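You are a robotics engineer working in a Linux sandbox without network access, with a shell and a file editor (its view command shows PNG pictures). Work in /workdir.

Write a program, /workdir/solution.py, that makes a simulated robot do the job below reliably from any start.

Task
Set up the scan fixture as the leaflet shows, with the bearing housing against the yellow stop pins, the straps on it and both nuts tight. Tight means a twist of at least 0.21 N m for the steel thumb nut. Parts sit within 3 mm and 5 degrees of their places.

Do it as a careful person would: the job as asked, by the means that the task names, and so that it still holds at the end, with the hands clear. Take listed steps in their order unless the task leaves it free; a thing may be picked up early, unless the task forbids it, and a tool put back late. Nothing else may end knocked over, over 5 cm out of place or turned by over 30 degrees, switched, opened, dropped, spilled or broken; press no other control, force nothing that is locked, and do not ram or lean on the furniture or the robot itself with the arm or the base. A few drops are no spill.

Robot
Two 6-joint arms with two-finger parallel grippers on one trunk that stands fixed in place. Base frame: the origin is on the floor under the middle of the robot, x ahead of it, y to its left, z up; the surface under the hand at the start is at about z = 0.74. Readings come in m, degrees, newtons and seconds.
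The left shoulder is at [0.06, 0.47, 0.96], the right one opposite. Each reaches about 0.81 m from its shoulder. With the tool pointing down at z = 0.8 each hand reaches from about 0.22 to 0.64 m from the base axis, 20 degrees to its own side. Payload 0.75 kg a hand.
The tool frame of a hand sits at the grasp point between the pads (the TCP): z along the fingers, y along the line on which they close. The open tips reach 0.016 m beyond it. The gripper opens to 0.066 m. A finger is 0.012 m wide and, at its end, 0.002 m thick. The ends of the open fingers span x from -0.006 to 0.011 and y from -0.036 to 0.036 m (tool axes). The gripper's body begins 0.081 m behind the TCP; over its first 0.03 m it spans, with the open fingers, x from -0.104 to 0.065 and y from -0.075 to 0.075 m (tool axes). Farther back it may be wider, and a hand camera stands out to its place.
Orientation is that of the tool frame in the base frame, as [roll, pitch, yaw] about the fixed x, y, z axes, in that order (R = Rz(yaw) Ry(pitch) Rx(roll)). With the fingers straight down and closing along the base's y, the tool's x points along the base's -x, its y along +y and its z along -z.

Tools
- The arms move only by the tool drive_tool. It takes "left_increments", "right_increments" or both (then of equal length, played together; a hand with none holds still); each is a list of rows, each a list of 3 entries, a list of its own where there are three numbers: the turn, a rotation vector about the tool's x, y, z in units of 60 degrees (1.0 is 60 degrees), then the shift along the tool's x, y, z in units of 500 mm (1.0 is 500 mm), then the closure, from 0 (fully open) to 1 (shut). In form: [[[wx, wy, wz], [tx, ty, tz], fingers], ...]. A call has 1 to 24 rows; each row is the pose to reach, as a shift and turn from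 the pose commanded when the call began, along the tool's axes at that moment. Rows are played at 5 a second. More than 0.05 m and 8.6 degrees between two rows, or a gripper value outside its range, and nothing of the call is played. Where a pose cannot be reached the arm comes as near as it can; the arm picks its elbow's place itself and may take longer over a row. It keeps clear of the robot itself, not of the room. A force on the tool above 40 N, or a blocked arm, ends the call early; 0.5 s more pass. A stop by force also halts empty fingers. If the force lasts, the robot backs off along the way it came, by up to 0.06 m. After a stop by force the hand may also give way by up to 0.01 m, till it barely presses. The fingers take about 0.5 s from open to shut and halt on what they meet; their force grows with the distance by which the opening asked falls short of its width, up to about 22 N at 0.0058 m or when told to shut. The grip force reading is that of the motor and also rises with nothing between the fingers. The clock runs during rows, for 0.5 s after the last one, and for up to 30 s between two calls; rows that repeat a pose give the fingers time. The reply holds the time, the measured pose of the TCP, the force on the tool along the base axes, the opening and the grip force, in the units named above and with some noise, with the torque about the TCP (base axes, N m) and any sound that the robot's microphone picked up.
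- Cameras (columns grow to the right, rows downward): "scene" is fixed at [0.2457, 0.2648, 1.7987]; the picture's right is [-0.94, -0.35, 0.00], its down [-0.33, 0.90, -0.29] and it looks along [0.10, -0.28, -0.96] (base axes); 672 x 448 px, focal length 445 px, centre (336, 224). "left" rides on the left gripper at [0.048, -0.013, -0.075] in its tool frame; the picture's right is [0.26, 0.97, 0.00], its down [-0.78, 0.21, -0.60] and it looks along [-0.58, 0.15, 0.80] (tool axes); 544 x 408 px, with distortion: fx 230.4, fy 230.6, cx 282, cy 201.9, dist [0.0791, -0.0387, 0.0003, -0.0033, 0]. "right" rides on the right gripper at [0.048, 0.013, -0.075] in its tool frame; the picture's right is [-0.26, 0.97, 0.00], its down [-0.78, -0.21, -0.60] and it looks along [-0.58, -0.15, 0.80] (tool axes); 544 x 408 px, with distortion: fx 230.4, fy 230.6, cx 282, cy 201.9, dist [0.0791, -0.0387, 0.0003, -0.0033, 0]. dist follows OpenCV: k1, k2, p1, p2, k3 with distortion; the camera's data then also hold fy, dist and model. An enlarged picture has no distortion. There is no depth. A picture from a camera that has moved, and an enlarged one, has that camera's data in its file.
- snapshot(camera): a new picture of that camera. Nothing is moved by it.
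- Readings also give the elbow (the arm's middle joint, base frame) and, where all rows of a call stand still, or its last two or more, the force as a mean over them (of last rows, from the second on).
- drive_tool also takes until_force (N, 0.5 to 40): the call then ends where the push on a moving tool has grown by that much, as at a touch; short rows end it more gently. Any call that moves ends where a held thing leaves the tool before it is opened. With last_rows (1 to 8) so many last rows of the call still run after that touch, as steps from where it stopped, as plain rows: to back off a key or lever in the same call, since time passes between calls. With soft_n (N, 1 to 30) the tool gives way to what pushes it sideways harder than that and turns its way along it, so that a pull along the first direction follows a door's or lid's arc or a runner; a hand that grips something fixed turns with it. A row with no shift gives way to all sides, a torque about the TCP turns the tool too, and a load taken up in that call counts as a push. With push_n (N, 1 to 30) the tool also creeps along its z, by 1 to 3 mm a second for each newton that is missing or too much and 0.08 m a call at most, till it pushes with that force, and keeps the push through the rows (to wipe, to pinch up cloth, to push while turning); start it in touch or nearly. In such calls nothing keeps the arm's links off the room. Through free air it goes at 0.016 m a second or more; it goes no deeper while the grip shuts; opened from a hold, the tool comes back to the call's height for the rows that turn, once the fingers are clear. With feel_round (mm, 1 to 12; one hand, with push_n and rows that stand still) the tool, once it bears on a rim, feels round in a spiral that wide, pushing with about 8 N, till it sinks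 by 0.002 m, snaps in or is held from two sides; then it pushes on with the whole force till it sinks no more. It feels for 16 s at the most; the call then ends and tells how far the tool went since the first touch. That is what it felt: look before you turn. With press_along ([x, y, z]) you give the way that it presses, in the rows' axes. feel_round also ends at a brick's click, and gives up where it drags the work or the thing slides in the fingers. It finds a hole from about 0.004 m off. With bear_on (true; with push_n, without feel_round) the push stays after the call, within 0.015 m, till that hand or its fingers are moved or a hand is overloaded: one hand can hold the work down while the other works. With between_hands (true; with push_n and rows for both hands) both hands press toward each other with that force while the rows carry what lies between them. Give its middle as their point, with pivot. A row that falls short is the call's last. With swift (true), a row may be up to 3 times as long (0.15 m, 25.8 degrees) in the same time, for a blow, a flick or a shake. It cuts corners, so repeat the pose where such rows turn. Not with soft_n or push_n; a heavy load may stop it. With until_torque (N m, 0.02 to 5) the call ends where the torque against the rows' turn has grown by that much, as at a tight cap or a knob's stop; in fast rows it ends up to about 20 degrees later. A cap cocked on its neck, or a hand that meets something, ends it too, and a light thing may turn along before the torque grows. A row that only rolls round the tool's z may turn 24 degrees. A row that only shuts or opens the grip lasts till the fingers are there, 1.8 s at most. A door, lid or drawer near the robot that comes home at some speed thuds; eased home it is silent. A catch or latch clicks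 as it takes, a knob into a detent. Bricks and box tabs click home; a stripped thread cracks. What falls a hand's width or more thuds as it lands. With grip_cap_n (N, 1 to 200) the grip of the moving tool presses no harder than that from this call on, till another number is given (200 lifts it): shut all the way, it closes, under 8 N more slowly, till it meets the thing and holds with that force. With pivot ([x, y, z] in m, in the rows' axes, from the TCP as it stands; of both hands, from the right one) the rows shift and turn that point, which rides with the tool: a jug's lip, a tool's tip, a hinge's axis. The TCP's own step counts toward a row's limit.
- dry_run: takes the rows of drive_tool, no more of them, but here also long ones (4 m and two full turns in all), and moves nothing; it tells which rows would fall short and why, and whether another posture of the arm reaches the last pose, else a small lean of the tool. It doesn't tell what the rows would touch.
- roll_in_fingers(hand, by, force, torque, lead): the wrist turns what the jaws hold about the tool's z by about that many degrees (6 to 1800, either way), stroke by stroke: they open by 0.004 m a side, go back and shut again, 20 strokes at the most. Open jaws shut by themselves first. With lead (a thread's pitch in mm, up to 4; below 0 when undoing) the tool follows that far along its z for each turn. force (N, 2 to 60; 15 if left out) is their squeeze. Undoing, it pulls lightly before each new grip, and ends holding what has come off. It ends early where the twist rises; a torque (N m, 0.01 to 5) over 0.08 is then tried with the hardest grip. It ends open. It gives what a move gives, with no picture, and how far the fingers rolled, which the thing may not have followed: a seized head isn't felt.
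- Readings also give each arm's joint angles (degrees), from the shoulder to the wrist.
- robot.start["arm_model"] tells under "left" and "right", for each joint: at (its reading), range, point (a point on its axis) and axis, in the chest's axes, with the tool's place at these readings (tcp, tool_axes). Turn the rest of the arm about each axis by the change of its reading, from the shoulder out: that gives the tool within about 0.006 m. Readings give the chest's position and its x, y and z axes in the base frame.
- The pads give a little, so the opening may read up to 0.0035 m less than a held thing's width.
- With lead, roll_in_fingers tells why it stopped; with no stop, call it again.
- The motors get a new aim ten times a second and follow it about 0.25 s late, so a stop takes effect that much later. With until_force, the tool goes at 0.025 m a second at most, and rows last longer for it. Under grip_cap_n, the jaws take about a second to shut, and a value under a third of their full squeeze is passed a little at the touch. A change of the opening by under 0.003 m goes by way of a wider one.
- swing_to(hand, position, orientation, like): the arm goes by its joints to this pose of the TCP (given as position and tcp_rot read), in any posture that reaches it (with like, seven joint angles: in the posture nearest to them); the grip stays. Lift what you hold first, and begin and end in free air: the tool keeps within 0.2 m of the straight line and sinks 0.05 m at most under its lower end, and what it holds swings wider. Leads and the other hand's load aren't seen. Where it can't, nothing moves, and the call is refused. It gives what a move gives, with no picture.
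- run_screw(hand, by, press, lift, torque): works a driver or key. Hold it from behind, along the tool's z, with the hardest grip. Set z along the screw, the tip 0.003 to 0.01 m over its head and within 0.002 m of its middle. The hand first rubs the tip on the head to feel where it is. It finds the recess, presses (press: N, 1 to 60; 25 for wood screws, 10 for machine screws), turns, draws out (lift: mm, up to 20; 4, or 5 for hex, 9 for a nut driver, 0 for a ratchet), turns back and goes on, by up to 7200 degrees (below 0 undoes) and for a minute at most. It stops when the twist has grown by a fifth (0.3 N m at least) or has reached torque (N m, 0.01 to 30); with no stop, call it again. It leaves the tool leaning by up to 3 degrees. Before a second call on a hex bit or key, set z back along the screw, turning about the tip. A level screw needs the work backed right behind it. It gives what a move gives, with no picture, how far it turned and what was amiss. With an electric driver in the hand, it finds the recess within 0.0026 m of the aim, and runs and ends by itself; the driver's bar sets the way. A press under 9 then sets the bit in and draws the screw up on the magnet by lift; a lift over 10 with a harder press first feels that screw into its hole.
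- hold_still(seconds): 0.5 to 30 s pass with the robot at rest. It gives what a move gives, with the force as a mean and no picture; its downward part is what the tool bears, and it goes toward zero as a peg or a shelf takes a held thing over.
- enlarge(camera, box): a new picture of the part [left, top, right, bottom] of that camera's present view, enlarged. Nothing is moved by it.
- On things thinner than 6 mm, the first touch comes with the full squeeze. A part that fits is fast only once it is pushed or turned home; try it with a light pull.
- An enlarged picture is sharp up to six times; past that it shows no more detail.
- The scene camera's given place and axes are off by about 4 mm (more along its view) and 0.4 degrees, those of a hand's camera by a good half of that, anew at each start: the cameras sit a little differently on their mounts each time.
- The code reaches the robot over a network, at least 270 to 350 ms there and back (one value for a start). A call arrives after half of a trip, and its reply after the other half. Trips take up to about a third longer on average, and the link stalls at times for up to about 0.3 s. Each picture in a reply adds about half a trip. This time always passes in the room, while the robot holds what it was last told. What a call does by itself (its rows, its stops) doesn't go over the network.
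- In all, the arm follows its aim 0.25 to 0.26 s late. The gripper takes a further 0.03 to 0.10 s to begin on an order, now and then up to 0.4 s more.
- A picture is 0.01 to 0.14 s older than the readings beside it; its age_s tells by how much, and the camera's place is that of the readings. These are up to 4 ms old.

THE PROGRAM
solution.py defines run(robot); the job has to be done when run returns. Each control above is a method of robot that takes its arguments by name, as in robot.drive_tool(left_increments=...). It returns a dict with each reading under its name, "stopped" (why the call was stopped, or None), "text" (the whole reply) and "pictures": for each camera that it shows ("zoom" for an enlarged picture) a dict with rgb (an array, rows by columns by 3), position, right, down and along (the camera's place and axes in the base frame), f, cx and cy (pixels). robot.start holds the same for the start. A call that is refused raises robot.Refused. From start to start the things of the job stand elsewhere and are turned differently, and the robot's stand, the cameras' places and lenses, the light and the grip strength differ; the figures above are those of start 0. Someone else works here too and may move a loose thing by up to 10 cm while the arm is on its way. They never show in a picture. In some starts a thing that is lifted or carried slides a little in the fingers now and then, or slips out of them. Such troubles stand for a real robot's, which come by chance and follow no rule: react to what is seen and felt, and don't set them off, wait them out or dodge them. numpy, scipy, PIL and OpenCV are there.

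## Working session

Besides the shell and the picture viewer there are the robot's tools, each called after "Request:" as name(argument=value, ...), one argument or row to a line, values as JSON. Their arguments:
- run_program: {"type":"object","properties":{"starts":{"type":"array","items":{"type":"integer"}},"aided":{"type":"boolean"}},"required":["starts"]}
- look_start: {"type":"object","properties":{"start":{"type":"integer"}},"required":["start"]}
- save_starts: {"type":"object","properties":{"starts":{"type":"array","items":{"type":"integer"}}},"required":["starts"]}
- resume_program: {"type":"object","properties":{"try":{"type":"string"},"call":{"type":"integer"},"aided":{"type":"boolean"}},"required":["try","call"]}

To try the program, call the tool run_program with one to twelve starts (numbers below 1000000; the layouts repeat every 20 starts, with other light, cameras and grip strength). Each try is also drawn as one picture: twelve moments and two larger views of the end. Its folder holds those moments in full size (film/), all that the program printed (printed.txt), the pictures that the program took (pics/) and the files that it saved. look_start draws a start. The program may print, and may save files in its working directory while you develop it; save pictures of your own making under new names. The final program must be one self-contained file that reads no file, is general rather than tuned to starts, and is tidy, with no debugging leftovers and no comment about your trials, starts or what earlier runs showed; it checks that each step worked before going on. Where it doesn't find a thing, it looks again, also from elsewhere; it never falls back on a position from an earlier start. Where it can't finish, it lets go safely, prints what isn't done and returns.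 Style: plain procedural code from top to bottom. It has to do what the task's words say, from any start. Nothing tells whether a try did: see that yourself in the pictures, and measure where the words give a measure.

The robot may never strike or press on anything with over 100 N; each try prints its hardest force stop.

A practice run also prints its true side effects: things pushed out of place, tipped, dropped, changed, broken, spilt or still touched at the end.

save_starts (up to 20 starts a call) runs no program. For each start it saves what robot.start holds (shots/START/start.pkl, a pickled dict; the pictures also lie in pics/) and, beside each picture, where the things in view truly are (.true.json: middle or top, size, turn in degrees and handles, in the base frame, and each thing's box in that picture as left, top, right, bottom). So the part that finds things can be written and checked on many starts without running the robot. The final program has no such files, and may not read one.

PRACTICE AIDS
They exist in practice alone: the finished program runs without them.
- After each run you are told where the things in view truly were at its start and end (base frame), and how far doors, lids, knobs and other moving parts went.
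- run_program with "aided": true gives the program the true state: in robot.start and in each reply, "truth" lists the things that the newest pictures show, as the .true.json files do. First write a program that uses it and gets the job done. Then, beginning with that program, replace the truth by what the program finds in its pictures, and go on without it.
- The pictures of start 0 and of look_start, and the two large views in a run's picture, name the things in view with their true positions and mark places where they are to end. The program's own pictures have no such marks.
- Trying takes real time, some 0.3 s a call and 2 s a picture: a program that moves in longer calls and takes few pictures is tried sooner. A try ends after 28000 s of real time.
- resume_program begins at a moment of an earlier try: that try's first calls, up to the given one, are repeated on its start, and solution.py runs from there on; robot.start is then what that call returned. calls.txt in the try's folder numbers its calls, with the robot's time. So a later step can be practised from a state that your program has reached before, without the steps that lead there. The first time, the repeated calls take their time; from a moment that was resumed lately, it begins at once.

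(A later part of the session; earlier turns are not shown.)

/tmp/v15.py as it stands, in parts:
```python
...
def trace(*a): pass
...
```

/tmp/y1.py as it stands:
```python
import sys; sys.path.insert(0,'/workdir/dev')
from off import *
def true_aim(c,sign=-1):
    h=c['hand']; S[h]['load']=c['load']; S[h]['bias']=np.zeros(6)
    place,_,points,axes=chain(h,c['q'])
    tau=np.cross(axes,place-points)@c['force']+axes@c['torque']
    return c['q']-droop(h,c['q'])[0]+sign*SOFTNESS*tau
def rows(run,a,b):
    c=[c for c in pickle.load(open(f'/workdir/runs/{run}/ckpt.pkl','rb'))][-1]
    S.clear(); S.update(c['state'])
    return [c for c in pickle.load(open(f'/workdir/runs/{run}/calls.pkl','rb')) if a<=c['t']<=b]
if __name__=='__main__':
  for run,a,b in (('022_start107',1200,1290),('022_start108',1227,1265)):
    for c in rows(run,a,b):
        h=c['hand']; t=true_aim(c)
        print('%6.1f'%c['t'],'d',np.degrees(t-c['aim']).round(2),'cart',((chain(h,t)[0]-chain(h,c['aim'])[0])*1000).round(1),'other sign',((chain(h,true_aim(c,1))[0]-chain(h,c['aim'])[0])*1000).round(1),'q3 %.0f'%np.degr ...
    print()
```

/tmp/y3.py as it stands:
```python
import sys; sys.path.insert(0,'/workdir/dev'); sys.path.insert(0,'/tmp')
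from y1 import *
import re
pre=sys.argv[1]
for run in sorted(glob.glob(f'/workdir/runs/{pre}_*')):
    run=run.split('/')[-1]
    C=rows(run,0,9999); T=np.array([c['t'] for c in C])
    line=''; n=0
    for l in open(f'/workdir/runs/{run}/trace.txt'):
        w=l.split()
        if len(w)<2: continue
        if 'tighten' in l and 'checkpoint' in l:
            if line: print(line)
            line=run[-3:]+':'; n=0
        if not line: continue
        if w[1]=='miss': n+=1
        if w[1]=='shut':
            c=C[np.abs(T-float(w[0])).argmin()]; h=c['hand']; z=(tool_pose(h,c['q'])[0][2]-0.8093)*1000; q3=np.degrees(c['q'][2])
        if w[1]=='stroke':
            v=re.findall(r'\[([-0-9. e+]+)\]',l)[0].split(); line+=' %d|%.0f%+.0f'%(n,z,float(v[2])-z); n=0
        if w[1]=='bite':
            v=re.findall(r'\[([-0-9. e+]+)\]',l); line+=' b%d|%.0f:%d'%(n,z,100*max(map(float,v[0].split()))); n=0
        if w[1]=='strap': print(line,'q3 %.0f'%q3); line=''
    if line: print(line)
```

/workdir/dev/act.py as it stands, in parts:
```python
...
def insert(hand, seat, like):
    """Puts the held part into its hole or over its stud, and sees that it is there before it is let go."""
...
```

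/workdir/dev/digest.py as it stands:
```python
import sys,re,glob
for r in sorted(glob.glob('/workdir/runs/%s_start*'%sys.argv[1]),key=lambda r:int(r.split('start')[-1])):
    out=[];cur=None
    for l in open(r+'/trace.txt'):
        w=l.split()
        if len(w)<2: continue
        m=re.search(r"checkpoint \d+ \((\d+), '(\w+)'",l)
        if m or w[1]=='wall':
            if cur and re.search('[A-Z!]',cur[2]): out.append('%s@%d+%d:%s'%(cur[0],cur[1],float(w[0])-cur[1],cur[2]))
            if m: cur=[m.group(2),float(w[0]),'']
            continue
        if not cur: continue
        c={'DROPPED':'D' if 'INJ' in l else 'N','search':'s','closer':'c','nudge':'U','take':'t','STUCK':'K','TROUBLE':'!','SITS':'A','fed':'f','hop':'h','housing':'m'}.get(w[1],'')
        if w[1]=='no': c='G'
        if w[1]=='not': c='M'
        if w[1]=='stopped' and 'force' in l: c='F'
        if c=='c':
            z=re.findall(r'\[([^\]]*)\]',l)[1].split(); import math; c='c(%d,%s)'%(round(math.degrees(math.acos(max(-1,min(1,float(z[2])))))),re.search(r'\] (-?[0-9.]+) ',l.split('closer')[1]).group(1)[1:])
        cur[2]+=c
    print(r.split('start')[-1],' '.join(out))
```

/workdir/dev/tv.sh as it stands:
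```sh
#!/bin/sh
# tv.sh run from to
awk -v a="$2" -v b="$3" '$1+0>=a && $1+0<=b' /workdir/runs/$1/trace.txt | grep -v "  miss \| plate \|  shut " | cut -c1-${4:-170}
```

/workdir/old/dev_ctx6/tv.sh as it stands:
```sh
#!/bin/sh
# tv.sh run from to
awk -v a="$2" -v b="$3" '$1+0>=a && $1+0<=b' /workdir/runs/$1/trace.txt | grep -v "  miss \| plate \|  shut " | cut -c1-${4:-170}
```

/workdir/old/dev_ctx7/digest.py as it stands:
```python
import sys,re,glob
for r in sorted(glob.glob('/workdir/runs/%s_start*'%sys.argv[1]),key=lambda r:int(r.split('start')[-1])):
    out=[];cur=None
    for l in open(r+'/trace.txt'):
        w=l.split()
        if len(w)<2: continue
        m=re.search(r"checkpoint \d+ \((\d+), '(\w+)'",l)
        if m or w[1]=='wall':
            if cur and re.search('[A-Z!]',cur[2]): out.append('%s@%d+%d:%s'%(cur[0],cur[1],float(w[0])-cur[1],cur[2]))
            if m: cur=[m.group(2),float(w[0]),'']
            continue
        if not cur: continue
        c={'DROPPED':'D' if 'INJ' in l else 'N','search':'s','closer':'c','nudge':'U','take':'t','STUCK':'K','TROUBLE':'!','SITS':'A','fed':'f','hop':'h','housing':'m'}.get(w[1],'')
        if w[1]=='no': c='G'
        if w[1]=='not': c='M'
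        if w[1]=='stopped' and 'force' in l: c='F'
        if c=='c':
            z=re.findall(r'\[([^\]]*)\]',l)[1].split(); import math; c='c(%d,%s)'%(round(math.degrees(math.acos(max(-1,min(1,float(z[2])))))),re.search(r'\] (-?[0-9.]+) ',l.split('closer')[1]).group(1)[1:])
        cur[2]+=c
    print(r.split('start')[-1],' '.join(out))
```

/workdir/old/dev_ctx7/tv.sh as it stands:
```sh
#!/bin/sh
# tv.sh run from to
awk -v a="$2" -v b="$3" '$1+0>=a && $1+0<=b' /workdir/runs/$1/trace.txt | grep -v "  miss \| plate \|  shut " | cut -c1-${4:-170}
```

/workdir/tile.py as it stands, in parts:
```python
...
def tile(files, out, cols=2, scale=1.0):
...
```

Request:
run_program(
  starts=[124,125,126,127,128,129,130,131,132,133,134,135],
)

```text
start 124: the program ran to its end; ended at 1625 s after 769 calls; force stops 0; side effects: none; picture: runs/024_start124/film.png
truly, at the start (base frame, m): red standoff middle [0.422, 0.164, 0.769], turned -127.0 degrees; rest button middle [0.382, 0.194, 0.762], turned -127.0 degrees; yellow stop pin middle [0.397, -0.162, 0.781], turned -80.0 degrees; red standoff middle [0.393, 0.126, 0.769], turned -127.0 degrees; rest button middle [0.353, 0.156, 0.762], turned -127.0 degrees; yellow stop pin middle [0.406, -0.21, 0.781], turned -80.0 degrees; red standoff middle [0.364, 0.087, 0.769], turned -127.0 degrees; rest button middle [0.324, 0.117, 0.762], turned -127.0 degrees; yellow stop pin middle [0.414, -0.257, 0.781], turned -80.0 degrees; white target post middle [0.348, -0.171, 0.774], turned -80.0 degrees; white target post middle [0.356, -0.218, 0.774], turned -80.0 degrees; white target post middle [0.365, -0.266, 0.774], turned -80.0 degrees; white target post middle [0.373, -0.313, 0.774], turned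 -80.0 degrees; bearing housing middle [0.568, 0.259, 0.76], turned -96.0 degrees; clamp sleeve middle [0.585, -0.205, 0.762], turned -87.0 degrees; green clamp strap middle [0.654, -0.208, 0.745], turned -96.0 degrees
truly, at the end (base frame, m): yellow stop pin middle [0.638, 0.04, 0.776], turned -55.0 degrees; yellow stop pin middle [0.639, -0.04, 0.777], turned -47.0 degrees; yellow stop pin middle [0.598, 0.081, 0.777], turned -50.0 degrees; white target post middle [0.638, 0.12, 0.769], turned -45.0 degrees; white target post middle [0.478, 0.12, 0.769], turned -77.0 degrees; white target post middle [0.638, -0.12, 0.769], turned -44.0 degrees; white target post middle [0.478, -0.12, 0.769], turned -67.0 degrees; bearing housing middle [0.559, 0.001, 0.814], turned -90.0 degrees; clamp sleeve middle [0.517, -0.1, 0.778], turned -75.0 degrees; green clamp strap middle [0.519, -0.08, 0.805], turned 90.0 degrees; clamp sleeve middle [0.519, 0.1, 0.778], turned -69.0 degrees; green clamp strap middle [0.518, 0.082, 0.805], turned -90.0 degrees; steel thumb nut middle [0.518, 0.1, 0.818], turned -42.0 degrees; steel thumb nut middle [0.518, -0.1, 0.818], turned -123.0 degrees; long peg block middle [0.385, -0.238, 0.75], turned -80.0 degrees; short peg block middle [0.372, 0.14, 0.75], turned -127.0 degrees

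start 125: the program ran to its end; ended at 1626 s after 791 calls; force stops 0; side effects: none; picture: runs/024_start125/film.png
truly, at the start (base frame, m): red standoff middle [0.426, 0.194, 0.769], turned -103.0 degrees; rest button middle [0.377, 0.205, 0.762], turned -103.0 degrees; yellow stop pin middle [0.444, -0.238, 0.781], turned -76.0 degrees; red standoff middle [0.415, 0.147, 0.769], turned -103.0 degrees; rest button middle [0.367, 0.158, 0.762], turned -103.0 degrees; yellow stop pin middle [0.455, -0.285, 0.781], turned -76.0 degrees; red standoff middle [0.405, 0.1, 0.769], turned -103.0 degrees; rest button middle [0.356, 0.111, 0.762], turned -103.0 degrees; yellow stop pin middle [0.467, -0.331, 0.781], turned -76.0 degrees; white target post middle [0.396, -0.25, 0.774], turned -76.0 degrees; white target post middle [0.407, -0.296, 0.774], turned -76.0 degrees; white target post middle [0.418, -0.343, 0.774], turned -76.0 degrees; white target post middle [0.429, -0.39, 0.774], turned -76.0 degrees; bearing housing middle [0.624, 0.307, 0.76], turned -58.0 degrees; clamp sleeve middle [0.549, -0.184, 0.762], turned -75.0 degrees; green clamp strap middle [0.671, -0.197, 0.745], turned -125.0 degrees
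truly, at the end (base frame, m): yellow stop pin middle [0.639, -0.04, 0.777], turned -40.0 degrees; yellow stop pin middle [0.638, 0.04, 0.776], turned -82.0 degrees; yellow stop pin middle [0.598, 0.081, 0.777], turned -34.0 degrees; white target post middle [0.638, -0.12, 0.769], turned -39.0 degrees; white target post middle [0.478, -0.12, 0.769], turned -63.0 degrees; white target post middle [0.478, 0.12, 0.769], turned -52.0 degrees; white target post middle [0.638, 0.12, 0.769], turned -7.0 degrees; bearing housing middle [0.559, 0.001, 0.814], turned -89.0 degrees; clamp sleeve middle [0.518, 0.1, 0.778], turned -32.0 degrees; green clamp strap middle [0.519, -0.08, 0.805], turned 90.0 degrees; clamp sleeve middle [0.518, -0.1, 0.778], turned -48.0 degrees; green clamp strap middle [0.519, 0.081, 0.805], turned -90.0 degrees; steel thumb nut middle [0.518, 0.1, 0.818], turned -44.0 degrees; steel thumb nut middle [0.518, -0.1, 0.818], turned -104.0 degrees; long peg block middle [0.437, -0.314, 0.75], turned -76.0 degrees; short peg block middle [0.391, 0.152, 0.75], turned -103.0 degrees

start 126: the program ran to its end; ended at 1617 s after 742 calls; force stops 0; side effects: none; picture: runs/024_start126/film.png
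truly, at the start (base frame, m): red standoff middle [0.459, 0.324, 0.769], turned -58.0 degrees; rest button middle [0.417, 0.298, 0.762], turned -58.0 degrees; yellow stop pin middle [0.444, -0.223, 0.781], turned -76.0 degrees; red standoff middle [0.484, 0.284, 0.769], turned -58.0 degrees; rest button middle [0.442, 0.257, 0.762], turned -58.0 degrees; yellow stop pin middle [0.455, -0.27, 0.781], turned -76.0 degrees; red standoff middle [0.51, 0.243, 0.769], turned -58.0 degrees; rest button middle [0.467, 0.216, 0.762], turned -58.0 degrees; yellow stop pin middle [0.467, -0.316, 0.781], turned -76.0 degrees; white target post middle [0.395, -0.235, 0.774], turned -76.0 degrees; white target post middle [0.407, -0.282, 0.774], turned -76.0 degrees; white target post middle [0.418, -0.328, 0.774], turned -76.0 degrees; white target post middle [0.43, -0.375, 0.774], turned -76.0 degrees; bearing housing middle [0.643, 0.239, 0.76], turned -88.0 degrees; clamp sleeve middle [0.606, -0.183, 0.762], turned -97.0 degrees; green clamp strap middle [0.676, -0.212, 0.745], turned -112.0 degrees
truly, at the end (base frame, m): red standoff middle [0.598, 0.0, 0.763], turned -98.0 degrees; yellow stop pin middle [0.638, -0.04, 0.776], turned -41.0 degrees; yellow stop pin middle [0.638, 0.04, 0.776], turned -53.0 degrees; yellow stop pin middle [0.598, 0.081, 0.777], turned -38.0 degrees; white target post middle [0.638, 0.12, 0.769], turned -108.0 degrees; white target post middle [0.638, -0.12, 0.769], turned -33.0 degrees; white target post middle [0.478, -0.12, 0.769], turned -59.0 degrees; white target post middle [0.478, 0.12, 0.769], turned -77.0 degrees; bearing housing middle [0.558, 0.002, 0.814], turned -90.0 degrees; clamp sleeve middle [0.518, -0.1, 0.778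], turned -86.0 degrees; green clamp strap middle [0.518, 0.082, 0.805], turned -92.0 degrees; clamp sleeve middle [0.518, 0.1, 0.778], turned -61.0 degrees; green clamp strap middle [0.518, -0.081, 0.805], turned 90.0 degrees; steel thumb nut middle [0.518, 0.1, 0.818], turned -58.0 degrees; steel thumb nut middle [0.518, -0.1, 0.818], turned -51.0 degrees; long peg block middle [0.437, -0.299, 0.75], turned -76.0 degrees

start 127: the program ran to its end; ended at 1661 s after 766 calls; force stops 0; side effects: none; picture: runs/024_start127/film.png
truly, at the start (base frame, m): red standoff middle [0.437, 0.284, 0.769], turned -86.0 degrees; rest button middle [0.387, 0.281, 0.762], turned -86.0 degrees; yellow stop pin middle [0.428, -0.171, 0.781], turned -120.0 degrees; red standoff middle [0.44, 0.236, 0.769], turned -86.0 degrees; rest button middle [0.39, 0.233, 0.762], turned -86.0 degrees; yellow stop pin middle [0.404, -0.213, 0.781], turned -120.0 degrees; red standoff middle [0.443, 0.188, 0.769], turned -86.0 degrees; rest button middle [0.393, 0.185, 0.762], turned -86.0 degrees; yellow stop pin middle [0.38, -0.255, 0.781], turned -120.0 degrees; white target post middle [0.385, -0.147, 0.774], turned -120.0 degrees; white target post middle [0.361, -0.188, 0.774], turned -120.0 degrees; white target post middle [0.337, -0.23, 0.774], turned -120.0 degrees; white target post middle [0.313, -0.272, 0.774], turned -120.0 degrees; bearing housing middle [0.621, 0.289, 0.76], turned -103.0 degrees; clamp sleeve middle [0.585, -0.221, 0.762], turned -61.0 degrees; green clamp strap middle [0.651, -0.234, 0.745], turned -117.0 degrees
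truly, at the end (base frame, m): red standoff middle [0.518, 0.04, 0.763], turned -52.0 degrees; yellow stop pin middle [0.598, 0.081, 0.777], turned -101.0 degrees; yellow stop pin middle [0.638, 0.04, 0.776], turned -84.0 degrees; red standoff middle [0.518, -0.04, 0.763], turned -58.0 degrees; white target post middle [0.638, 0.12, 0.769], turned -88.0 degrees; white target post middle [0.478, 0.12, 0.769], turned -65.0 degrees; white target post middle [0.478, -0.119, 0.769], turned -121.0 degrees; bearing housing middle [0.558, 0.001, 0.814], turned -91.0 degrees; clamp sleeve middle [0.518, -0.1, 0.778], turned -47.0 degrees; green clamp strap middle [0.518, 0.081, 0.805], turned -90.0 degrees; clamp sleeve middle [0.519, 0.1, 0.778], turned -52.0 degrees; green clamp strap middle [0.518, -0.08, 0.805], turned 90.0 degrees; steel thumb nut middle [0.518, 0.1, 0.818], turned -132.0 degrees; long peg block middle [0.371, -0.221, 0.75], turned -120.0 degrees; short peg block middle [0.415, 0.235, 0.75], turned -86.0 degrees

start 128: the program ran to its end; ended at 1657 s after 785 calls; force stops 0; side effects: none; picture: runs/024_start128/film.png
truly, at the start (base frame, m): red standoff middle [0.527, 0.332, 0.769], turned -95.0 degrees; rest button middle [0.478, 0.336, 0.762], turned -95.0 degrees; yellow stop pin middle [0.428, -0.198, 0.781], turned -86.0 degrees; red standoff middle [0.523, 0.284, 0.769], turned -95.0 degrees; rest button middle [0.473, 0.288, 0.762], turned -95.0 degrees; yellow stop pin middle [0.431, -0.246, 0.781], turned -86.0 degrees; red standoff middle [0.519, 0.236, 0.769], turned -95.0 degrees; rest button middle [0.469, 0.24, 0.762], turned -95.0 degrees; yellow stop pin middle [0.435, -0.294, 0.781], turned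 -86.0 degrees; white target post middle [0.378, -0.202, 0.774], turned -86.0 degrees; white target post middle [0.381, -0.249, 0.774], turned -86.0 degrees; white target post middle [0.385, -0.297, 0.774], turned -86.0 degrees; white target post middle [0.388, -0.345, 0.774], turned -86.0 degrees; bearing housing middle [0.653, 0.246, 0.76], turned -90.0 degrees; clamp sleeve middle [0.579, -0.186, 0.762], turned -62.0 degrees; green clamp strap middle [0.584, -0.273, 0.745], turned -84.0 degrees
truly, at the end (base frame, m): yellow stop pin middle [0.638, -0.04, 0.776], turned -56.0 degrees; red standoff middle [0.518, -0.04, 0.763], turned -150.0 degrees; yellow stop pin middle [0.598, 0.081, 0.777], turned -57.0 degrees; red standoff middle [0.598, 0.0, 0.763], turned -130.0 degrees; yellow stop pin middle [0.638, 0.04, 0.776], turned -55.0 degrees; white target post middle [0.638, 0.12, 0.769], turned -83.0 degrees; white target post middle [0.478, -0.12, 0.769], turned -81.0 degrees; white target post middle [0.638, -0.12, 0.769], turned -122.0 degrees; white target post middle [0.478, 0.12, 0.769], turned -92.0 degrees; bearing housing middle [0.558, 0.002, 0.814], turned -90.0 degrees; clamp sleeve middle [0.518, -0.1, 0.778], turned -52.0 degrees; green clamp strap middle [0.518, 0.081, 0.805], turned -90.0 degrees; clamp sleeve middle [0.518, 0.1, 0.778], turned -26.0 degrees; green clamp strap middle [0.518, -0.081, 0.805], turned 90.0 degrees; steel thumb nut middle [0.518, -0.1, 0.818], turned -64.0 degrees; steel thumb nut middle [0.518, 0.1, 0.818], turned -73.0 degrees

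start 129: the program ran to its end; ended at 1402 s after 653 calls; force stops 0; side effects: none; picture: runs/024_start129/film.png
truly, at the start (base frame, m): red standoff middle [0.482, 0.305, 0.769], turned -89.0 degrees; rest button middle [0.432, 0.304, 0.762], turned -89.0 degrees; yellow stop pin middle [0.407, -0.173, 0.781], turned -77.0 degrees; red standoff middle [0.484, 0.257, 0.769], turned -89.0 degrees; rest button middle [0.434, 0.256, 0.762], turned -89.0 degrees; yellow stop pin middle [0.418, -0.22, 0.781], turned -77.0 degrees; red standoff middle [0.485, 0.209, 0.769], turned -89.0 degrees; rest button middle [0.435, 0.208, 0.762], turned -89.0 degrees; yellow stop pin middle [0.429, -0.267, 0.781], turned -77.0 degrees; white target post middle [0.358, -0.184, 0.774], turned -77.0 degrees; white target post middle [0.369, -0.231, 0.774], turned -77.0 degrees; white target post middle [0.38, -0.278, 0.774], turned -77.0 degrees; white target post middle [0.391, -0.325, 0.774], turned -77.0 degrees; bearing housing middle [0.64, 0.31, 0.76], turned -97.0 degrees; clamp sleeve middle [0.495, -0.218, 0.762], turned -75.0 degrees; green clamp strap middle [0.626, -0.207, 0.745], turned -71.0 degrees
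truly, at the end (base frame, m): yellow stop pin middle [0.638, 0.04, 0.776], turned -58.0 degrees; red standoff middle [0.598, 0.0, 0.763], turned -109.0 degrees; yellow stop pin middle [0.638, -0.04, 0.777], turned -42.0 degrees; yellow stop pin middle [0.598, 0.08, 0.777], turned -44.0 degrees; white target post middle [0.638, 0.12, 0.769], turned -62.0 degrees; white target post middle [0.478, -0.12, 0.769], turned -75.0 degrees; white target post middle [0.638, -0.12, 0.769], turned -116.0 degrees; white target post middle [0.478, 0.12, 0.769], turned -79.0 degrees; bearing housing middle [0.559, 0.001, 0.814], turned -90.0 degrees; clamp sleeve middle [0.518, 0.1, 0.778], turned -31.0 degrees; green clamp strap middle [0.518, -0.081, 0.805], turned 90.0 degrees; clamp sleeve middle [0.518, -0.1, 0.778], turned -82.0 degrees; green clamp strap middle [0.518, 0.081, 0.805], turned -90.0 degrees; steel thumb nut middle [0.518, 0.1, 0.818], turned -61.0 degrees; steel thumb nut middle [0.518, -0.1, 0.818], turned -102.0 degrees; long peg block middle [0.399, -0.249, 0.75], turned -77.0 degrees

start 130: the program ran to its end; ended at 1708 s after 775 calls; force stops 0; side effects: none; picture: runs/024_start130/film.png
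truly, at the start (base frame, m): red standoff middle [0.493, 0.307, 0.769], turned -92.0 degrees; rest button middle [0.443, 0.309, 0.762], turned -92.0 degrees; yellow stop pin middle [0.416, -0.175, 0.781], turned -106.0 degrees; red standoff middle [0.491, 0.259, 0.769], turned -92.0 degrees; rest button middle [0.441, 0.261, 0.762], turned -92.0 degrees; yellow stop pin middle [0.403, -0.221, 0.781], turned -106.0 degrees; red standoff middle [0.489, 0.211, 0.769], turned -92.0 degrees; rest button middle [0.439, 0.213, 0.762], turned -92.0 degrees; yellow stop pin middle [0.39, -0.267, 0.781], turned -106.0 degrees; white target post middle [0.368, -0.161, 0.774], turned -106.0 degrees; white target post middle [0.355, -0.207, 0.774], turned -106.0 degrees; white target post middle [0.342, -0.254, 0.774], turned -106.0 degrees; white target post middle [0.328, -0.3, 0.774], turned -106.0 degrees; bearing housing middle [0.637, 0.282, 0.76], turned -86.0 degrees; clamp sleeve middle [0.609, -0.214, 0.762], turned -92.0 degrees; green clamp strap middle [0.68, -0.217, 0.745], turned -105.0 degrees
truly, at the end (base frame, m): yellow stop pin middle [0.638, -0.04, 0.776], turned -141.0 degrees; yellow stop pin middle [0.598, 0.081, 0.777], turned -71.0 degrees; yellow stop pin middle [0.638, 0.04, 0.776], turned -122.0 degrees; white target post middle [0.638, 0.12, 0.769], turned -73.0 degrees; white target post middle [0.638, -0.12, 0.769], turned -159.0 degrees; white target post middle [0.478, -0.12, 0.769], turned -104.0 degrees; white target post middle [0.478, 0.12, 0.769], turned -133.0 degrees; bearing housing middle [0.558, 0.001, 0.814], turned -90.0 degrees; clamp sleeve middle [0.519, -0.1, 0.778], turned -79.0 degrees; green clamp strap middle [0.518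, 0.081, 0.805], turned -92.0 degrees; clamp sleeve middle [0.518, 0.1, 0.778], turned -45.0 degrees; green clamp strap middle [0.518, -0.081, 0.805], turned 90.0 degrees; steel thumb nut middle [0.518, 0.1, 0.818], turned -41.0 degrees; steel thumb nut middle [0.518, -0.1, 0.818], turned -98.0 degrees; long peg block middle [0.372, -0.237, 0.75], turned -106.0 degrees; short peg block middle [0.466, 0.26, 0.75], turned -93.0 degrees

start 131: the program ran to its end; ended at 1455 s after 695 calls; force stops 0; side effects: none; picture: runs/024_start131/film.png
truly, at the start (base frame, m): red standoff middle [0.469, 0.328, 0.769], turned -92.0 degrees; rest button middle [0.419, 0.33, 0.762], turned -92.0 degrees; yellow stop pin middle [0.402, -0.082, 0.781], turned -79.0 degrees; red standoff middle [0.468, 0.28, 0.769], turned -92.0 degrees; rest button middle [0.418, 0.282, 0.762], turned -92.0 degrees; yellow stop pin middle [0.411, -0.129, 0.781], turned -79.0 degrees; red standoff middle [0.466, 0.232, 0.769], turned -92.0 degrees; rest button middle [0.416, 0.234, 0.762], turned -92.0 degrees; yellow stop pin middle [0.42, -0.177, 0.781], turned -79.0 degrees; white target post middle [0.353, -0.092, 0.774], turned -79.0 degrees; white target post middle [0.362, -0.139, 0.774], turned -79.0 degrees; white target post middle [0.371, -0.186, 0.774], turned -79.0 degrees; white target post middle [0.381, -0.233, 0.774], turned -79.0 degrees; bearing housing middle [0.614, 0.302, 0.76], turned -81.0 degrees; clamp sleeve middle [0.553, -0.173, 0.762], turned -94.0 degrees; green clamp strap middle [0.684, -0.227, 0.745], turned -102.0 degrees
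truly, at the end (base frame, m): yellow stop pin middle [0.638, 0.04, 0.776], turned -37.0 degrees; yellow stop pin middle [0.598, 0.081, 0.777], turned -53.0 degrees; yellow stop pin middle [0.638, -0.04, 0.777], turned -111.0 degrees; white target post middle [0.638, 0.12, 0.769], turned -47.0 degrees; white target post middle [0.478, 0.12, 0.769], turned -63.0 degrees; white target post middle [0.478, -0.12, 0.769], turned -82.0 degrees; white target post middle [0.638, -0.12, 0.769], turned -124.0 degrees; bearing housing middle [0.558, 0.001, 0.814], turned -89.0 degrees; clamp sleeve middle [0.517, 0.1, 0.778], turned -73.0 degrees; green clamp strap middle [0.517, 0.08, 0.805], turned -92.0 degrees; clamp sleeve middle [0.519, -0.1, 0.778], turned -82.0 degrees; green clamp strap middle [0.517, -0.081, 0.805], turned 90.0 degrees; steel thumb nut middle [0.518, 0.1, 0.818], turned -92.0 degrees; steel thumb nut middle [0.518, -0.1, 0.818], turned -48.0 degrees; short peg block middle [0.443, 0.281, 0.75], turned -92.0 degrees; long peg block middle [0.391, -0.158, 0.75], turned -79.0 degrees

start 132: the program ran to its end; ended at 1579 s after 751 calls; force stops 0; side effects: none; picture: runs/024_start132/film.png
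truly, at the start (base frame, m): red standoff middle [0.493, 0.305, 0.769], turned -69.0 degrees; rest button middle [0.446, 0.287, 0.762], turned -69.0 degrees; yellow stop pin middle [0.421, -0.215, 0.781], turned -120.0 degrees; red standoff middle [0.51, 0.26, 0.769], turned -69.0 degrees; rest button middle [0.463, 0.242, 0.762], turned -69.0 degrees; yellow stop pin middle [0.397, -0.257, 0.781], turned -120.0 degrees; red standoff middle [0.527, 0.215, 0.769], turned -69.0 degrees; rest button middle [0.48, 0.197, 0.762], turned -69.0 degrees; yellow stop pin middle [0.373, -0.299, 0.781], turned -120.0 degrees; white target post middle [0.378, -0.19, 0.774], turned -120.0 degrees; white target post middle [0.354, -0.232, 0.774], turned -120.0 degrees; white target post middle [0.33, -0.274, 0.774], turned -120.0 degrees; white target post middle [0.306, -0.315, 0.774], turned -120.0 degrees; bearing housing middle [0.656, 0.268, 0.76], turned -90.0 degrees; clamp sleeve middle [0.576, -0.207, 0.762], turned -73.0 degrees; green clamp strap middle [0.649, -0.211, 0.745], turned -77.0 degrees
truly, at the end (base frame, m): red standoff middle [0.598, 0.0, 0.763], turned -100.0 degrees; yellow stop pin middle [0.638, 0.04, 0.777], turned -136.0 degrees; yellow stop pin middle [0.598, 0.081, 0.777], turned -102.0 degrees; yellow stop pin middle [0.638, -0.04, 0.777], turned -143.0 degrees; white target post middle [0.638, 0.12, 0.769], turned -107.0 degrees; white target post middle [0.478, -0.12, 0.769], turned -119.0 degrees; white target post middle [0.638, -0.12, 0.769], turned -164.0 degrees; white target post middle [0.478, 0.12, 0.769], turned -157.0 degrees; bearing housing middle [0.559, 0.001, 0.814], turned -90.0 degrees; clamp sleeve middle [0.519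, -0.1, 0.778], turned -61.0 degrees; green clamp strap middle [0.519, -0.081, 0.805], turned 90.0 degrees; clamp sleeve middle [0.519, 0.1, 0.778], turned -38.0 degrees; green clamp strap middle [0.518, 0.08, 0.805], turned -90.0 degrees; steel thumb nut middle [0.518, 0.1, 0.818], turned -103.0 degrees; steel thumb nut middle [0.518, -0.1, 0.818], turned -60.0 degrees; long peg block middle [0.363, -0.265, 0.75], turned -120.0 degrees

start 133: the program ran to its end; ended at 1556 s after 712 calls; force stops 0; side effects: none; picture: runs/024_start133/film.png
truly, at the start (base frame, m): red standoff middle [0.421, 0.321, 0.769], turned -68.0 degrees; rest button middle [0.374, 0.303, 0.762], turned -68.0 degrees; yellow stop pin middle [0.4, -0.146, 0.781], turned -80.0 degrees; red standoff middle [0.439, 0.276, 0.769], turned -68.0 degrees; rest button middle [0.392, 0.258, 0.762], turned -68.0 degrees; yellow stop pin middle [0.409, -0.194, 0.781], turned -80.0 degrees; red standoff middle [0.456, 0.232, 0.769], turned -68.0 degrees; rest button middle [0.41, 0.213, 0.762], turned -68.0 degrees; yellow stop pin middle [0.417, -0.241, 0.781], turned -80.0 degrees; white target post middle [0.351, -0.155, 0.774], turned -80.0 degrees; white target post middle [0.359, -0.202, 0.774], turned -80.0 degrees; white target post middle [0.367, -0.249, 0.774], turned -80.0 degrees; white target post middle [0.376, -0.297, 0.774], turned -80.0 degrees; bearing housing middle [0.601, 0.273, 0.76], turned -66.0 degrees; clamp sleeve middle [0.558, -0.191, 0.762], turned -64.0 degrees; green clamp strap middle [0.658, -0.22, 0.745], turned -96.0 degrees
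truly, at the end (base frame, m): yellow stop pin middle [0.638, 0.04, 0.777], turned -56.0 degrees; yellow stop pin middle [0.638, -0.04, 0.776], turned -111.0 degrees; yellow stop pin middle [0.598, 0.08, 0.777], turned -51.0 degrees; white target post middle [0.638, 0.12, 0.769], turned -45.0 degrees; white target post middle [0.478, -0.12, 0.769], turned -82.0 degrees; white target post middle [0.638, -0.12, 0.769], turned -124.0 degrees; white target post middle [0.478, 0.12, 0.769], turned -94.0 degrees; bearing housing middle [0.558, 0.001, 0.814], turned -91.0 degrees; green clamp strap middle [0.518, 0.081, 0.805], turned -90.0 degrees; clamp sleeve middle [0.518, -0.1, 0.778], turned -92.0 degrees; steel thumb nut middle [0.518, 0.1, 0.818], turned -23.0 degrees; short peg block middle [0.415, 0.267, 0.75], turned -68.0 degrees; long peg block middle [0.388, -0.221, 0.75], turned -80.0 degrees

start 134: the program ran to its end; ended at 1550 s after 702 calls; force stops 0; side effects: none; picture: runs/024_start134/film.png
truly, at the start (base frame, m): red standoff middle [0.476, 0.333, 0.769], turned -80.0 degrees; rest button middle [0.427, 0.325, 0.762], turned -80.0 degrees; yellow stop pin middle [0.373, -0.198, 0.781], turned -64.0 degrees; red standoff middle [0.485, 0.286, 0.769], turned -80.0 degrees; rest button middle [0.435, 0.277, 0.762], turned -80.0 degrees; yellow stop pin middle [0.394, -0.241, 0.781], turned -64.0 degrees; red standoff middle [0.493, 0.239, 0.769], turned -80.0 degrees; rest button middle [0.444, 0.23, 0.762], turned -80.0 degrees; yellow stop pin middle [0.415, -0.284, 0.781], turned -64.0 degrees; white target post middle [0.328, -0.22, 0.774], turned -64.0 degrees; white target post middle [0.349, -0.263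, 0.774], turned -64.0 degrees; white target post middle [0.37, -0.306, 0.774], turned -64.0 degrees; white target post middle [0.391, -0.349, 0.774], turned -64.0 degrees; bearing housing middle [0.632, 0.305, 0.76], turned -96.0 degrees; clamp sleeve middle [0.584, -0.213, 0.762], turned -76.0 degrees; green clamp strap middle [0.669, -0.202, 0.745], turned -99.0 degrees
truly, at the end (base frame, m): yellow stop pin middle [0.638, 0.04, 0.776], turned -46.0 degrees; red standoff middle [0.598, 0.0, 0.763], turned -108.0 degrees; yellow stop pin middle [0.598, 0.081, 0.777], turned -39.0 degrees; red standoff middle [0.518, -0.04, 0.763], turned -128.0 degrees; yellow stop pin middle [0.638, -0.04, 0.776], turned -117.0 degrees; white target post middle [0.638, 0.12, 0.769], turned -56.0 degrees; white target post middle [0.638, -0.12, 0.769], turned -26.0 degrees; white target post middle [0.478, -0.12, 0.769], turned -52.0 degrees; white target post middle [0.478, 0.12, 0.769], turned -70.0 degrees; bearing housing middle [0.558, 0.002, 0.814], turned -90.0 degrees; clamp sleeve middle [0.518, -0.1, 0.778], turned -63.0 degrees; green clamp strap middle [0.518, -0.08, 0.805], turned 90.0 degrees; clamp sleeve middle [0.518, 0.1, 0.778], turned -64.0 degrees; green clamp strap middle [0.518, 0.082, 0.805], turned -90.0 degrees; steel thumb nut middle [0.518, -0.1, 0.818], turned -89.0 degrees; steel thumb nut middle [0.518, 0.1, 0.818], turned -22.0 degrees

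start 135: the program ran to its end; ended at 1773 s after 799 calls; force stops 0; side effects: none; picture: runs/024_start135/film.png
truly, at the start (base frame, m): red standoff middle [0.505, 0.312, 0.769], turned -87.0 degrees; rest button middle [0.455, 0.309, 0.762], turned -87.0 degrees; yellow stop pin middle [0.49, -0.22, 0.781], turned -90.0 degrees; red standoff middle [0.508, 0.264, 0.769], turned -87.0 degrees; rest button middle [0.458, 0.261, 0.762], turned -87.0 degrees; yellow stop pin middle [0.491, -0.268, 0.781], turned -90.0 degrees; red standoff middle [0.51, 0.216, 0.769], turned -87.0 degrees; rest button middle [0.46, 0.213, 0.762], turned -87.0 degrees; yellow stop pin middle [0.491, -0.316, 0.781], turned -90.0 degrees; white target post middle [0.44, -0.22, 0.774], turned -90.0 degrees; white target post middle [0.441, -0.268, 0.774], turned -90.0 degrees; white target post middle [0.441, -0.316, 0.774], turned -90.0 degrees; white target post middle [0.441, -0.364, 0.774], turned -90.0 degrees; bearing housing middle [0.646, 0.315, 0.76], turned -90.0 degrees; clamp sleeve middle [0.574, -0.193, 0.762], turned -103.0 degrees; green clamp strap middle [0.677, -0.214, 0.745], turned -103.0 degrees
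truly, at the end (base frame, m): red standoff middle [0.598, 0.0, 0.763], turned -129.0 degrees; yellow stop pin middle [0.639, -0.04, 0.777], turned -54.0 degrees; yellow stop pin middle [0.598, 0.081, 0.777], turned -54.0 degrees; yellow stop pin middle [0.638, 0.04, 0.776], turned -83.0 degrees; white target post middle [0.478, -0.12, 0.769], turned -83.0 degrees; white target post middle [0.638, -0.12, 0.769], turned -126.0 degrees; white target post middle [0.478, 0.12, 0.769], turned -98.0 degrees; white target post middle [0.638, 0.12, 0.769], turned -88.0 degrees; bearing housing middle [0.559, 0.002, 0.814], turned -89.0 degrees; clamp sleeve middle [0.518, 0.099, 0.778], turned -58.0 degrees; green clamp strap middle [0.518, -0.081, 0.805], turned 90.0 degrees; clamp sleeve middle [0.518, -0.1, 0.778], turned -55.0 degrees; green clamp strap middle [0.518, 0.081, 0.805], turned -90.0 degrees; steel thumb nut middle [0.518, -0.1, 0.818], turned -94.0 degrees; steel thumb nut middle [0.518, 0.1, 0.818], turned -91.0 degrees; long peg block middle [0.466, -0.292, 0.75], turned -90.0 degrees
```

```bash
cd /workdir && python dev/digest.py 024; grep -l "TROUBLE\|Traceback" runs/024_*/trace.txt; grep -c "SANK\|LOWERED\|NUT GONE" runs/024_*/trace.txt | tr '\n' ' '; echo; python /tmp/y3.py 024; grep -h " strap -\?[0-9]" runs/024_*/trace.txt | tr '\n' ' '; cat runs/024_*/printed.txt
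```

```text
124 
125 
126 housing@633+153:Msc(0,.73)thhhhm
127 
128 nut@833+390:Msc(0,.85)tfffff
129 
130 strap@758+148:tNsc(0,.79)tf
131 
132 
133 
134 
135 strap@650+174:ttNsc(0,.76)tf nut@911+377:tMsc(0,.83)tf
runs/024_start124/trace.txt:0 runs/024_start125/trace.txt:0 runs/024_start126/trace.txt:0 runs/024_start127/trace.txt:0 runs/024_start128/trace.txt:0 runs/024_start129/trace.txt:0 runs/024_start130/trace.txt:0 runs/024_start131/trace.txt:0 runs/024_start132/trace.txt:0 runs/024_start133/trace.txt:0 runs/024_start134/trace.txt:0 runs/024_start135/trace.txt:0 
124: 3|25-1 1|25-1 5|24-1 2|25-1 6|24-1 1|24-1 4|23-0 1|22-0 b4|25:40 b1|22:40 q3 36
124: 2|27-1 4|25-1 1|26-1 2|24-1 3|23-1 1|24-1 6|26-1 3|24-0 b2|23:37 b2|25:43 b1|24:49 q3 41
125: 3|25-1 1|27-1 1|26-1 3|27-0 2|25-1 5|25-0 2|23-0 1|25-0 b1|22:42 b1|23:31 b6|24:50 q3 34
125: 6|28-1 2|28-1 4|27-1 4|24-1 2|24-1 1|23-1 5|23-1 6|21-0 b1|24:53 b4|23:56 q3 38
126: 6|25-1 1|24-1 3|25-1 5|27-1 1|24-1 1|23-1 1|27-1 1|23-0 b3|24:57 b1|23:60 q3 45
126: 1|25-1 3|27-1 2|25-0 1|25-1 2|25-1 1|24-1 1|23-1 1|23+0 b1|23:45 b1|22:55 q3 37
127: 3|30-3 1|26-1 1|25-1 4|26-1 1|23-1 3|23-1 1|22-1 3|23-1 b1|22:57 b1|22:59 q3 43
127: 3|28-1 1|25-1 1|25-1 2|26-1 2|26-1 4|23-1 1|24-1 3|25-0 b6|22:55 b1|23:57 q3 35
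128: 6|29-1 9|26-1 7|25-1 1|24-1 5|24-1 1|23-1 1|24-1 2|24+0 b1|25:46 b3|22:63 q3 41
128: 4|26-1 6|25-1 1|24-1 6|27-1 5|24-1 6|23-1 6|23-1 3|24-0 b4|25:48 b1|22:49 q3 42
129: 2|26-1 3|26-1 1|25-1 1|25-1 1|23-1 4|25-1 2|28-1 3|25+0 b1|23:46 b2|23:48 q3 38
129: 2|26-2 2|27-1 1|25-1 1|26-1 1|24-1 4|22-0 4|25-1 2|23+0 b4|24:52 b1|21:43 q3 38
130: 2|28-1 4|26-1 1|28-2 6|24-1 1|24-1 1|24-1 12|23-1 3|24-1 b1|24:42 b5|24:64 q3 39
130: 2|28-1 1|25-1 1|27-1 2|27-1 2|25-1 1|24-1 5|23-1 1|24-1 b1|23:52 b3|24:55 q3 38
131: 3|25-1 5|25-1 2|26-1 4|25-1 1|23-1 5|23-1 4|22-1 2|23-0 b2|22:53 b1|22:62 q3 39
131: 3|27-1 6|26-1 6|28-1 1|25-1 6|24-1 2|25-1 4|24-1 1|23-0 b1|23:55 b2|24:57 q3 37
132: 1|27-1 4|27-1 1|26-1 1|27-1 4|25-1 4|26-1 1|24-1 3|23-1 b4|22:47 b4|24:51 q3 39
132: 3|28-1 2|26-1 1|25-1 1|26-1 6|26-1 6|23-1 12|23-1 2|23-0 b1|24:45 b4|23:38 b1|24:53 q3 35
133: 1|27-1 1|25-1 3|24-1 1|26-1 1|26-1 1|26-1 1|25-1 3|24+0 b1|23:48 b3|23:59 q3 39
133: 3|27-1 1|25-1 2|27-1 2|26-1 1|25-1 6|26-1 2|23-1 3|23-0 b1|24:54 b1|23:54 q3 34
134: 2|26-1 1|26-1 2|26-1 1|24-1 1|23-1 6|25-1 2|25-1 4|25-1 b1|22:54 b2|25:57 q3 38
134: 2|26-1 1|25-2 1|26-1 3|25-1 5|26-0 1|24-1 1|24-1 4|23-1 b1|23:47 b2|24:49 q3 34
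135: 1|24-1 7|26-2 5|25-0 1|26-1 2|25-0 5|23-1 1|25-1 6|22+0 b1|24:39 b1|23:50 b1|22:48 q3 42
135: 4|26-1 1|27-1 1|26-1 5|25-1 4|24-1 1|26-1 1|23-1 2|25+0 b1|22:50 b1|21:38 b4|24:36 b1|22:45 q3 41
1136.0    strap 0.2 0.7 1415.6    strap 0.5 0.61 1131.1    strap 0.3 0.63 1419.6    strap 0.2 0.67 1192.3    strap -2.1 0.63 1428.3    strap 0.2 0.77 1244.2    strap -0.1 0.73 1504.2    strap 0.0 0.69 1224.0    strap 0.1 0.72 1496.2    strap -0.2 0.72 1007.4    strap 0.1 0.68 1250.8    strap 0.2 0.61 1292.2    strap -1.7 0.72 1534.8    strap -0.3 0.65 1034.7    strap -1.3 0.58 1295.6    strap 0.1 0.8 1134.3    strap 0.5 0.67 1413.8    strap 0.0 0.68 1144.3    strap -0.5 0.65 1395.1    strap -0.0 0.54 1077.6    strap -0.3 0.65 1362.7    strap -0.2 0.67 1289.1    strap -0.3 0.68 1572.8    strap 0.5 0.65 
```

```bash
cd /workdir; cat dev/tile.py 2>/dev/null | head -20; cat tile.py 2>/dev/null | head -20; ls runs/024_start133/pics | tail -8; for r in 023_start113 024_start127 024_start133; do grep -n " strap -\?[0-9]" runs/$r/trace.txt | tail -1; done; dev/tv.sh 024_start128 905 1000 150
```

```text
import sys, cv2, numpy as np
def tile(files, out, cols=2, scale=1.0):
    ims=[cv2.imread(f) if isinstance(f,str) else f for f in files]
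    h=max(i.shape[0] for i in ims); w=max(i.shape[1] for i in ims)
    pad=[]
    for i,f in zip(ims,files):
        c=np.zeros((h,w,3),np.uint8); c[:i.shape[0],:i.shape[1]]=i
        if isinstance(f,str): cv2.putText(c,f.split('/')[-1][:-4],(3,14),0,0.5,(0,255,255),1)
        pad.append(c)
    while len(pad)%cols: pad.append(np.zeros((h,w,3),np.uint8))
    im=np.vstack([np.hstack(pad[i:i+cols]) for i in range(0,len(pad),cols)])
    if scale!=1: im=cv2.resize(im,None,fx=scale,fy=scale,interpolation=cv2.INTER_AREA if scale<1 else cv2.INTER_CUBIC)
    cv2.imwrite(out,im)
if __name__=='__main__':
    tile(sys.argv[4:], sys.argv[1], int(sys.argv[2]), float(sys.argv[3]))
767_right.json
767_right.png
768_zoom.json
768_zoom.png
772_zoom.json
772_zoom.png
775_zoom.json
775_zoom.png
424:1397.7    strap 0.3 0.62
427:1504.2    strap 0.0 0.69
391:1395.1    strap -0.0 0.54
 907.1 take right nut lean 41 at [ 585.75 -519.47  739.7 ] moved [0.4  0.61 0.04] 0.85
 919.0    in hand [0.36 0.09 0.39] [ 0.02 -0.52  0.  ] 0.83
 928.2    fed [ 2.4   0.95 -0.15] [12.1, 14.7, -1.1]
 934.0    fed [ 0.67  0.79 -1.29] [-6.3, -9.5, 4.4]
 935.9    in hand [-0.63 -0.   -1.88] [ 0.02 -0.03  0.  ] 0.85
 943.5    fed [ 0.13  0.35 -3.33] [-4.0, -5.4, 5.5]
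 943.5    in hand [ 0.57 -0.3   1.5 ] [ 0.02  0.06 -0.  ] 0.85
 943.5    held off [0.94 6.37 0.16]
 945.8    in hand [0.1  0.16 0.13] [0.   0.01 0.  ] 0.85
 953.7    fed [ 2.53  0.17 -0.63] [-6.3, -7.3, 4.3]
 960.4    fed [-1.41 -0.52 -5.61] [-2.8, -3.5, 2.8]
 960.4    in hand [ 0.14 -0.05 -0.12] [ 0.02 -0.05 -0.  ] 0.88
 960.4    held off [1.36 2.47 0.05]
 965.1    sits [-0.25  0.06  0.19] [ 0.1   0.05 -0.  ] 0.87
 965.1 == checkpoint 15 tighten call 462
 999.7    stroke -148 0.07 0.0266 [ 0.77  0.96 27.9 ]
```

```bash
cd /workdir && python - <<'E'
import re,os,glob,sys
sys.path.insert(0,'.')
from tile import tile
files=[]
for r,t in (('023_start113',1397.7),('024_start127',1504.2),('024_start133',1395.1)):
    calls=[(int(l.split()[0]),float(l.split()[1]),l.split()[-1]) for l in open(f'runs/{r}/calls.txt') if l.split() and l.split()[0].isdigit()]
    z=[c for c in calls if c[2]=='enlarge' and c[1]<=t+1.0][-3:]
    pics=sorted(glob.glob(f'runs/{r}/pics/*zoom.png'),key=lambda f:int(os.path.basename(f).split('_')[0]))
    nums=[int(os.path.basename(f).split('_')[0]) for f in pics]
    print(r,z,[n for n in nums if abs(n-z[-1][0])<6])
    files+= [pics[nums.index(c[0])] for c in z if c[0] in nums][:3]
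    last=[c for c in calls if c[2]=='enlarge'][-1]
    files.append(pics[-1])
print(files)
tile(files,'/tmp/hidden.png',4,0.55)
E
```

```text
023_start113 [(680, 1388.5, 'enlarge'), (682, 1394.1, 'enlarge'), (684, 1398.0, 'enlarge')] []
024_start127 [(687, 1495.0, 'enlarge'), (689, 1500.6, 'enlarge'), (691, 1504.7, 'enlarge')] []
024_start133 [(632, 1385.8, 'enlarge'), (634, 1391.4, 'enlarge'), (636, 1395.5, 'enlarge')] []
['runs/023_start113/pics/821_zoom.png', 'runs/024_start127/pics/830_zoom.png', 'runs/024_start133/pics/775_zoom.png']
```

View /tmp/hidden.png

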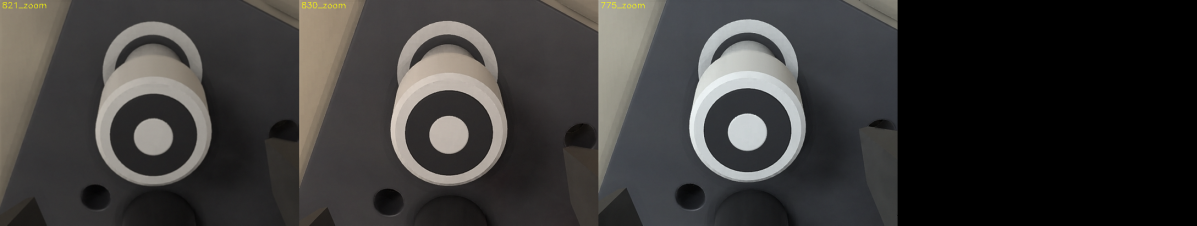

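```bash
cd /workdir && cat > dev/picsat.py <<'E'
import os,glob,sys
sys.path.insert(0,'/workdir')
from tile import tile
def pictures(r):
    calls=[(float(l.split()[1]),l.split()[-1]) for l in open(f'/workdir/runs/{r}/calls.txt') if l.split() and l.split()[0].isdigit()]
    calls=[c for c in calls if c[1] in('enlarge','snapshot')]
    pics=sorted((f for f in glob.glob(f'/workdir/runs/{r}/pics/*.png') if int(os.path.basename(f).split('_')[0])>0),key=lambda f:int(os.path.basename(f).split('_')[0]))
    return list(zip([c[0] for c in calls][::-1],pics[::-1]))[::-1]
E
python - <<'E'
import sys; sys.path.insert(0,'/workdir/dev')
from picsat import *
files=[]
for r,t in (('023_start113',1397.7),('024_start127',1504.2),('024_start133',1395.1)):
    P=pictures(r)
    files+=[f for tt,f in P if tt<=t+1][-3:]
    import re
    sits=[float(l.split()[0]) for l in open(f'/workdir/runs/{r}/trace.txt') if ' sits ' in l]
    files.append([f for tt,f in P if tt<=sits[-2]+1][-1])
tile(files,'/tmp/hidden.png',4,0.55)
E
```

```text
(no output)
```

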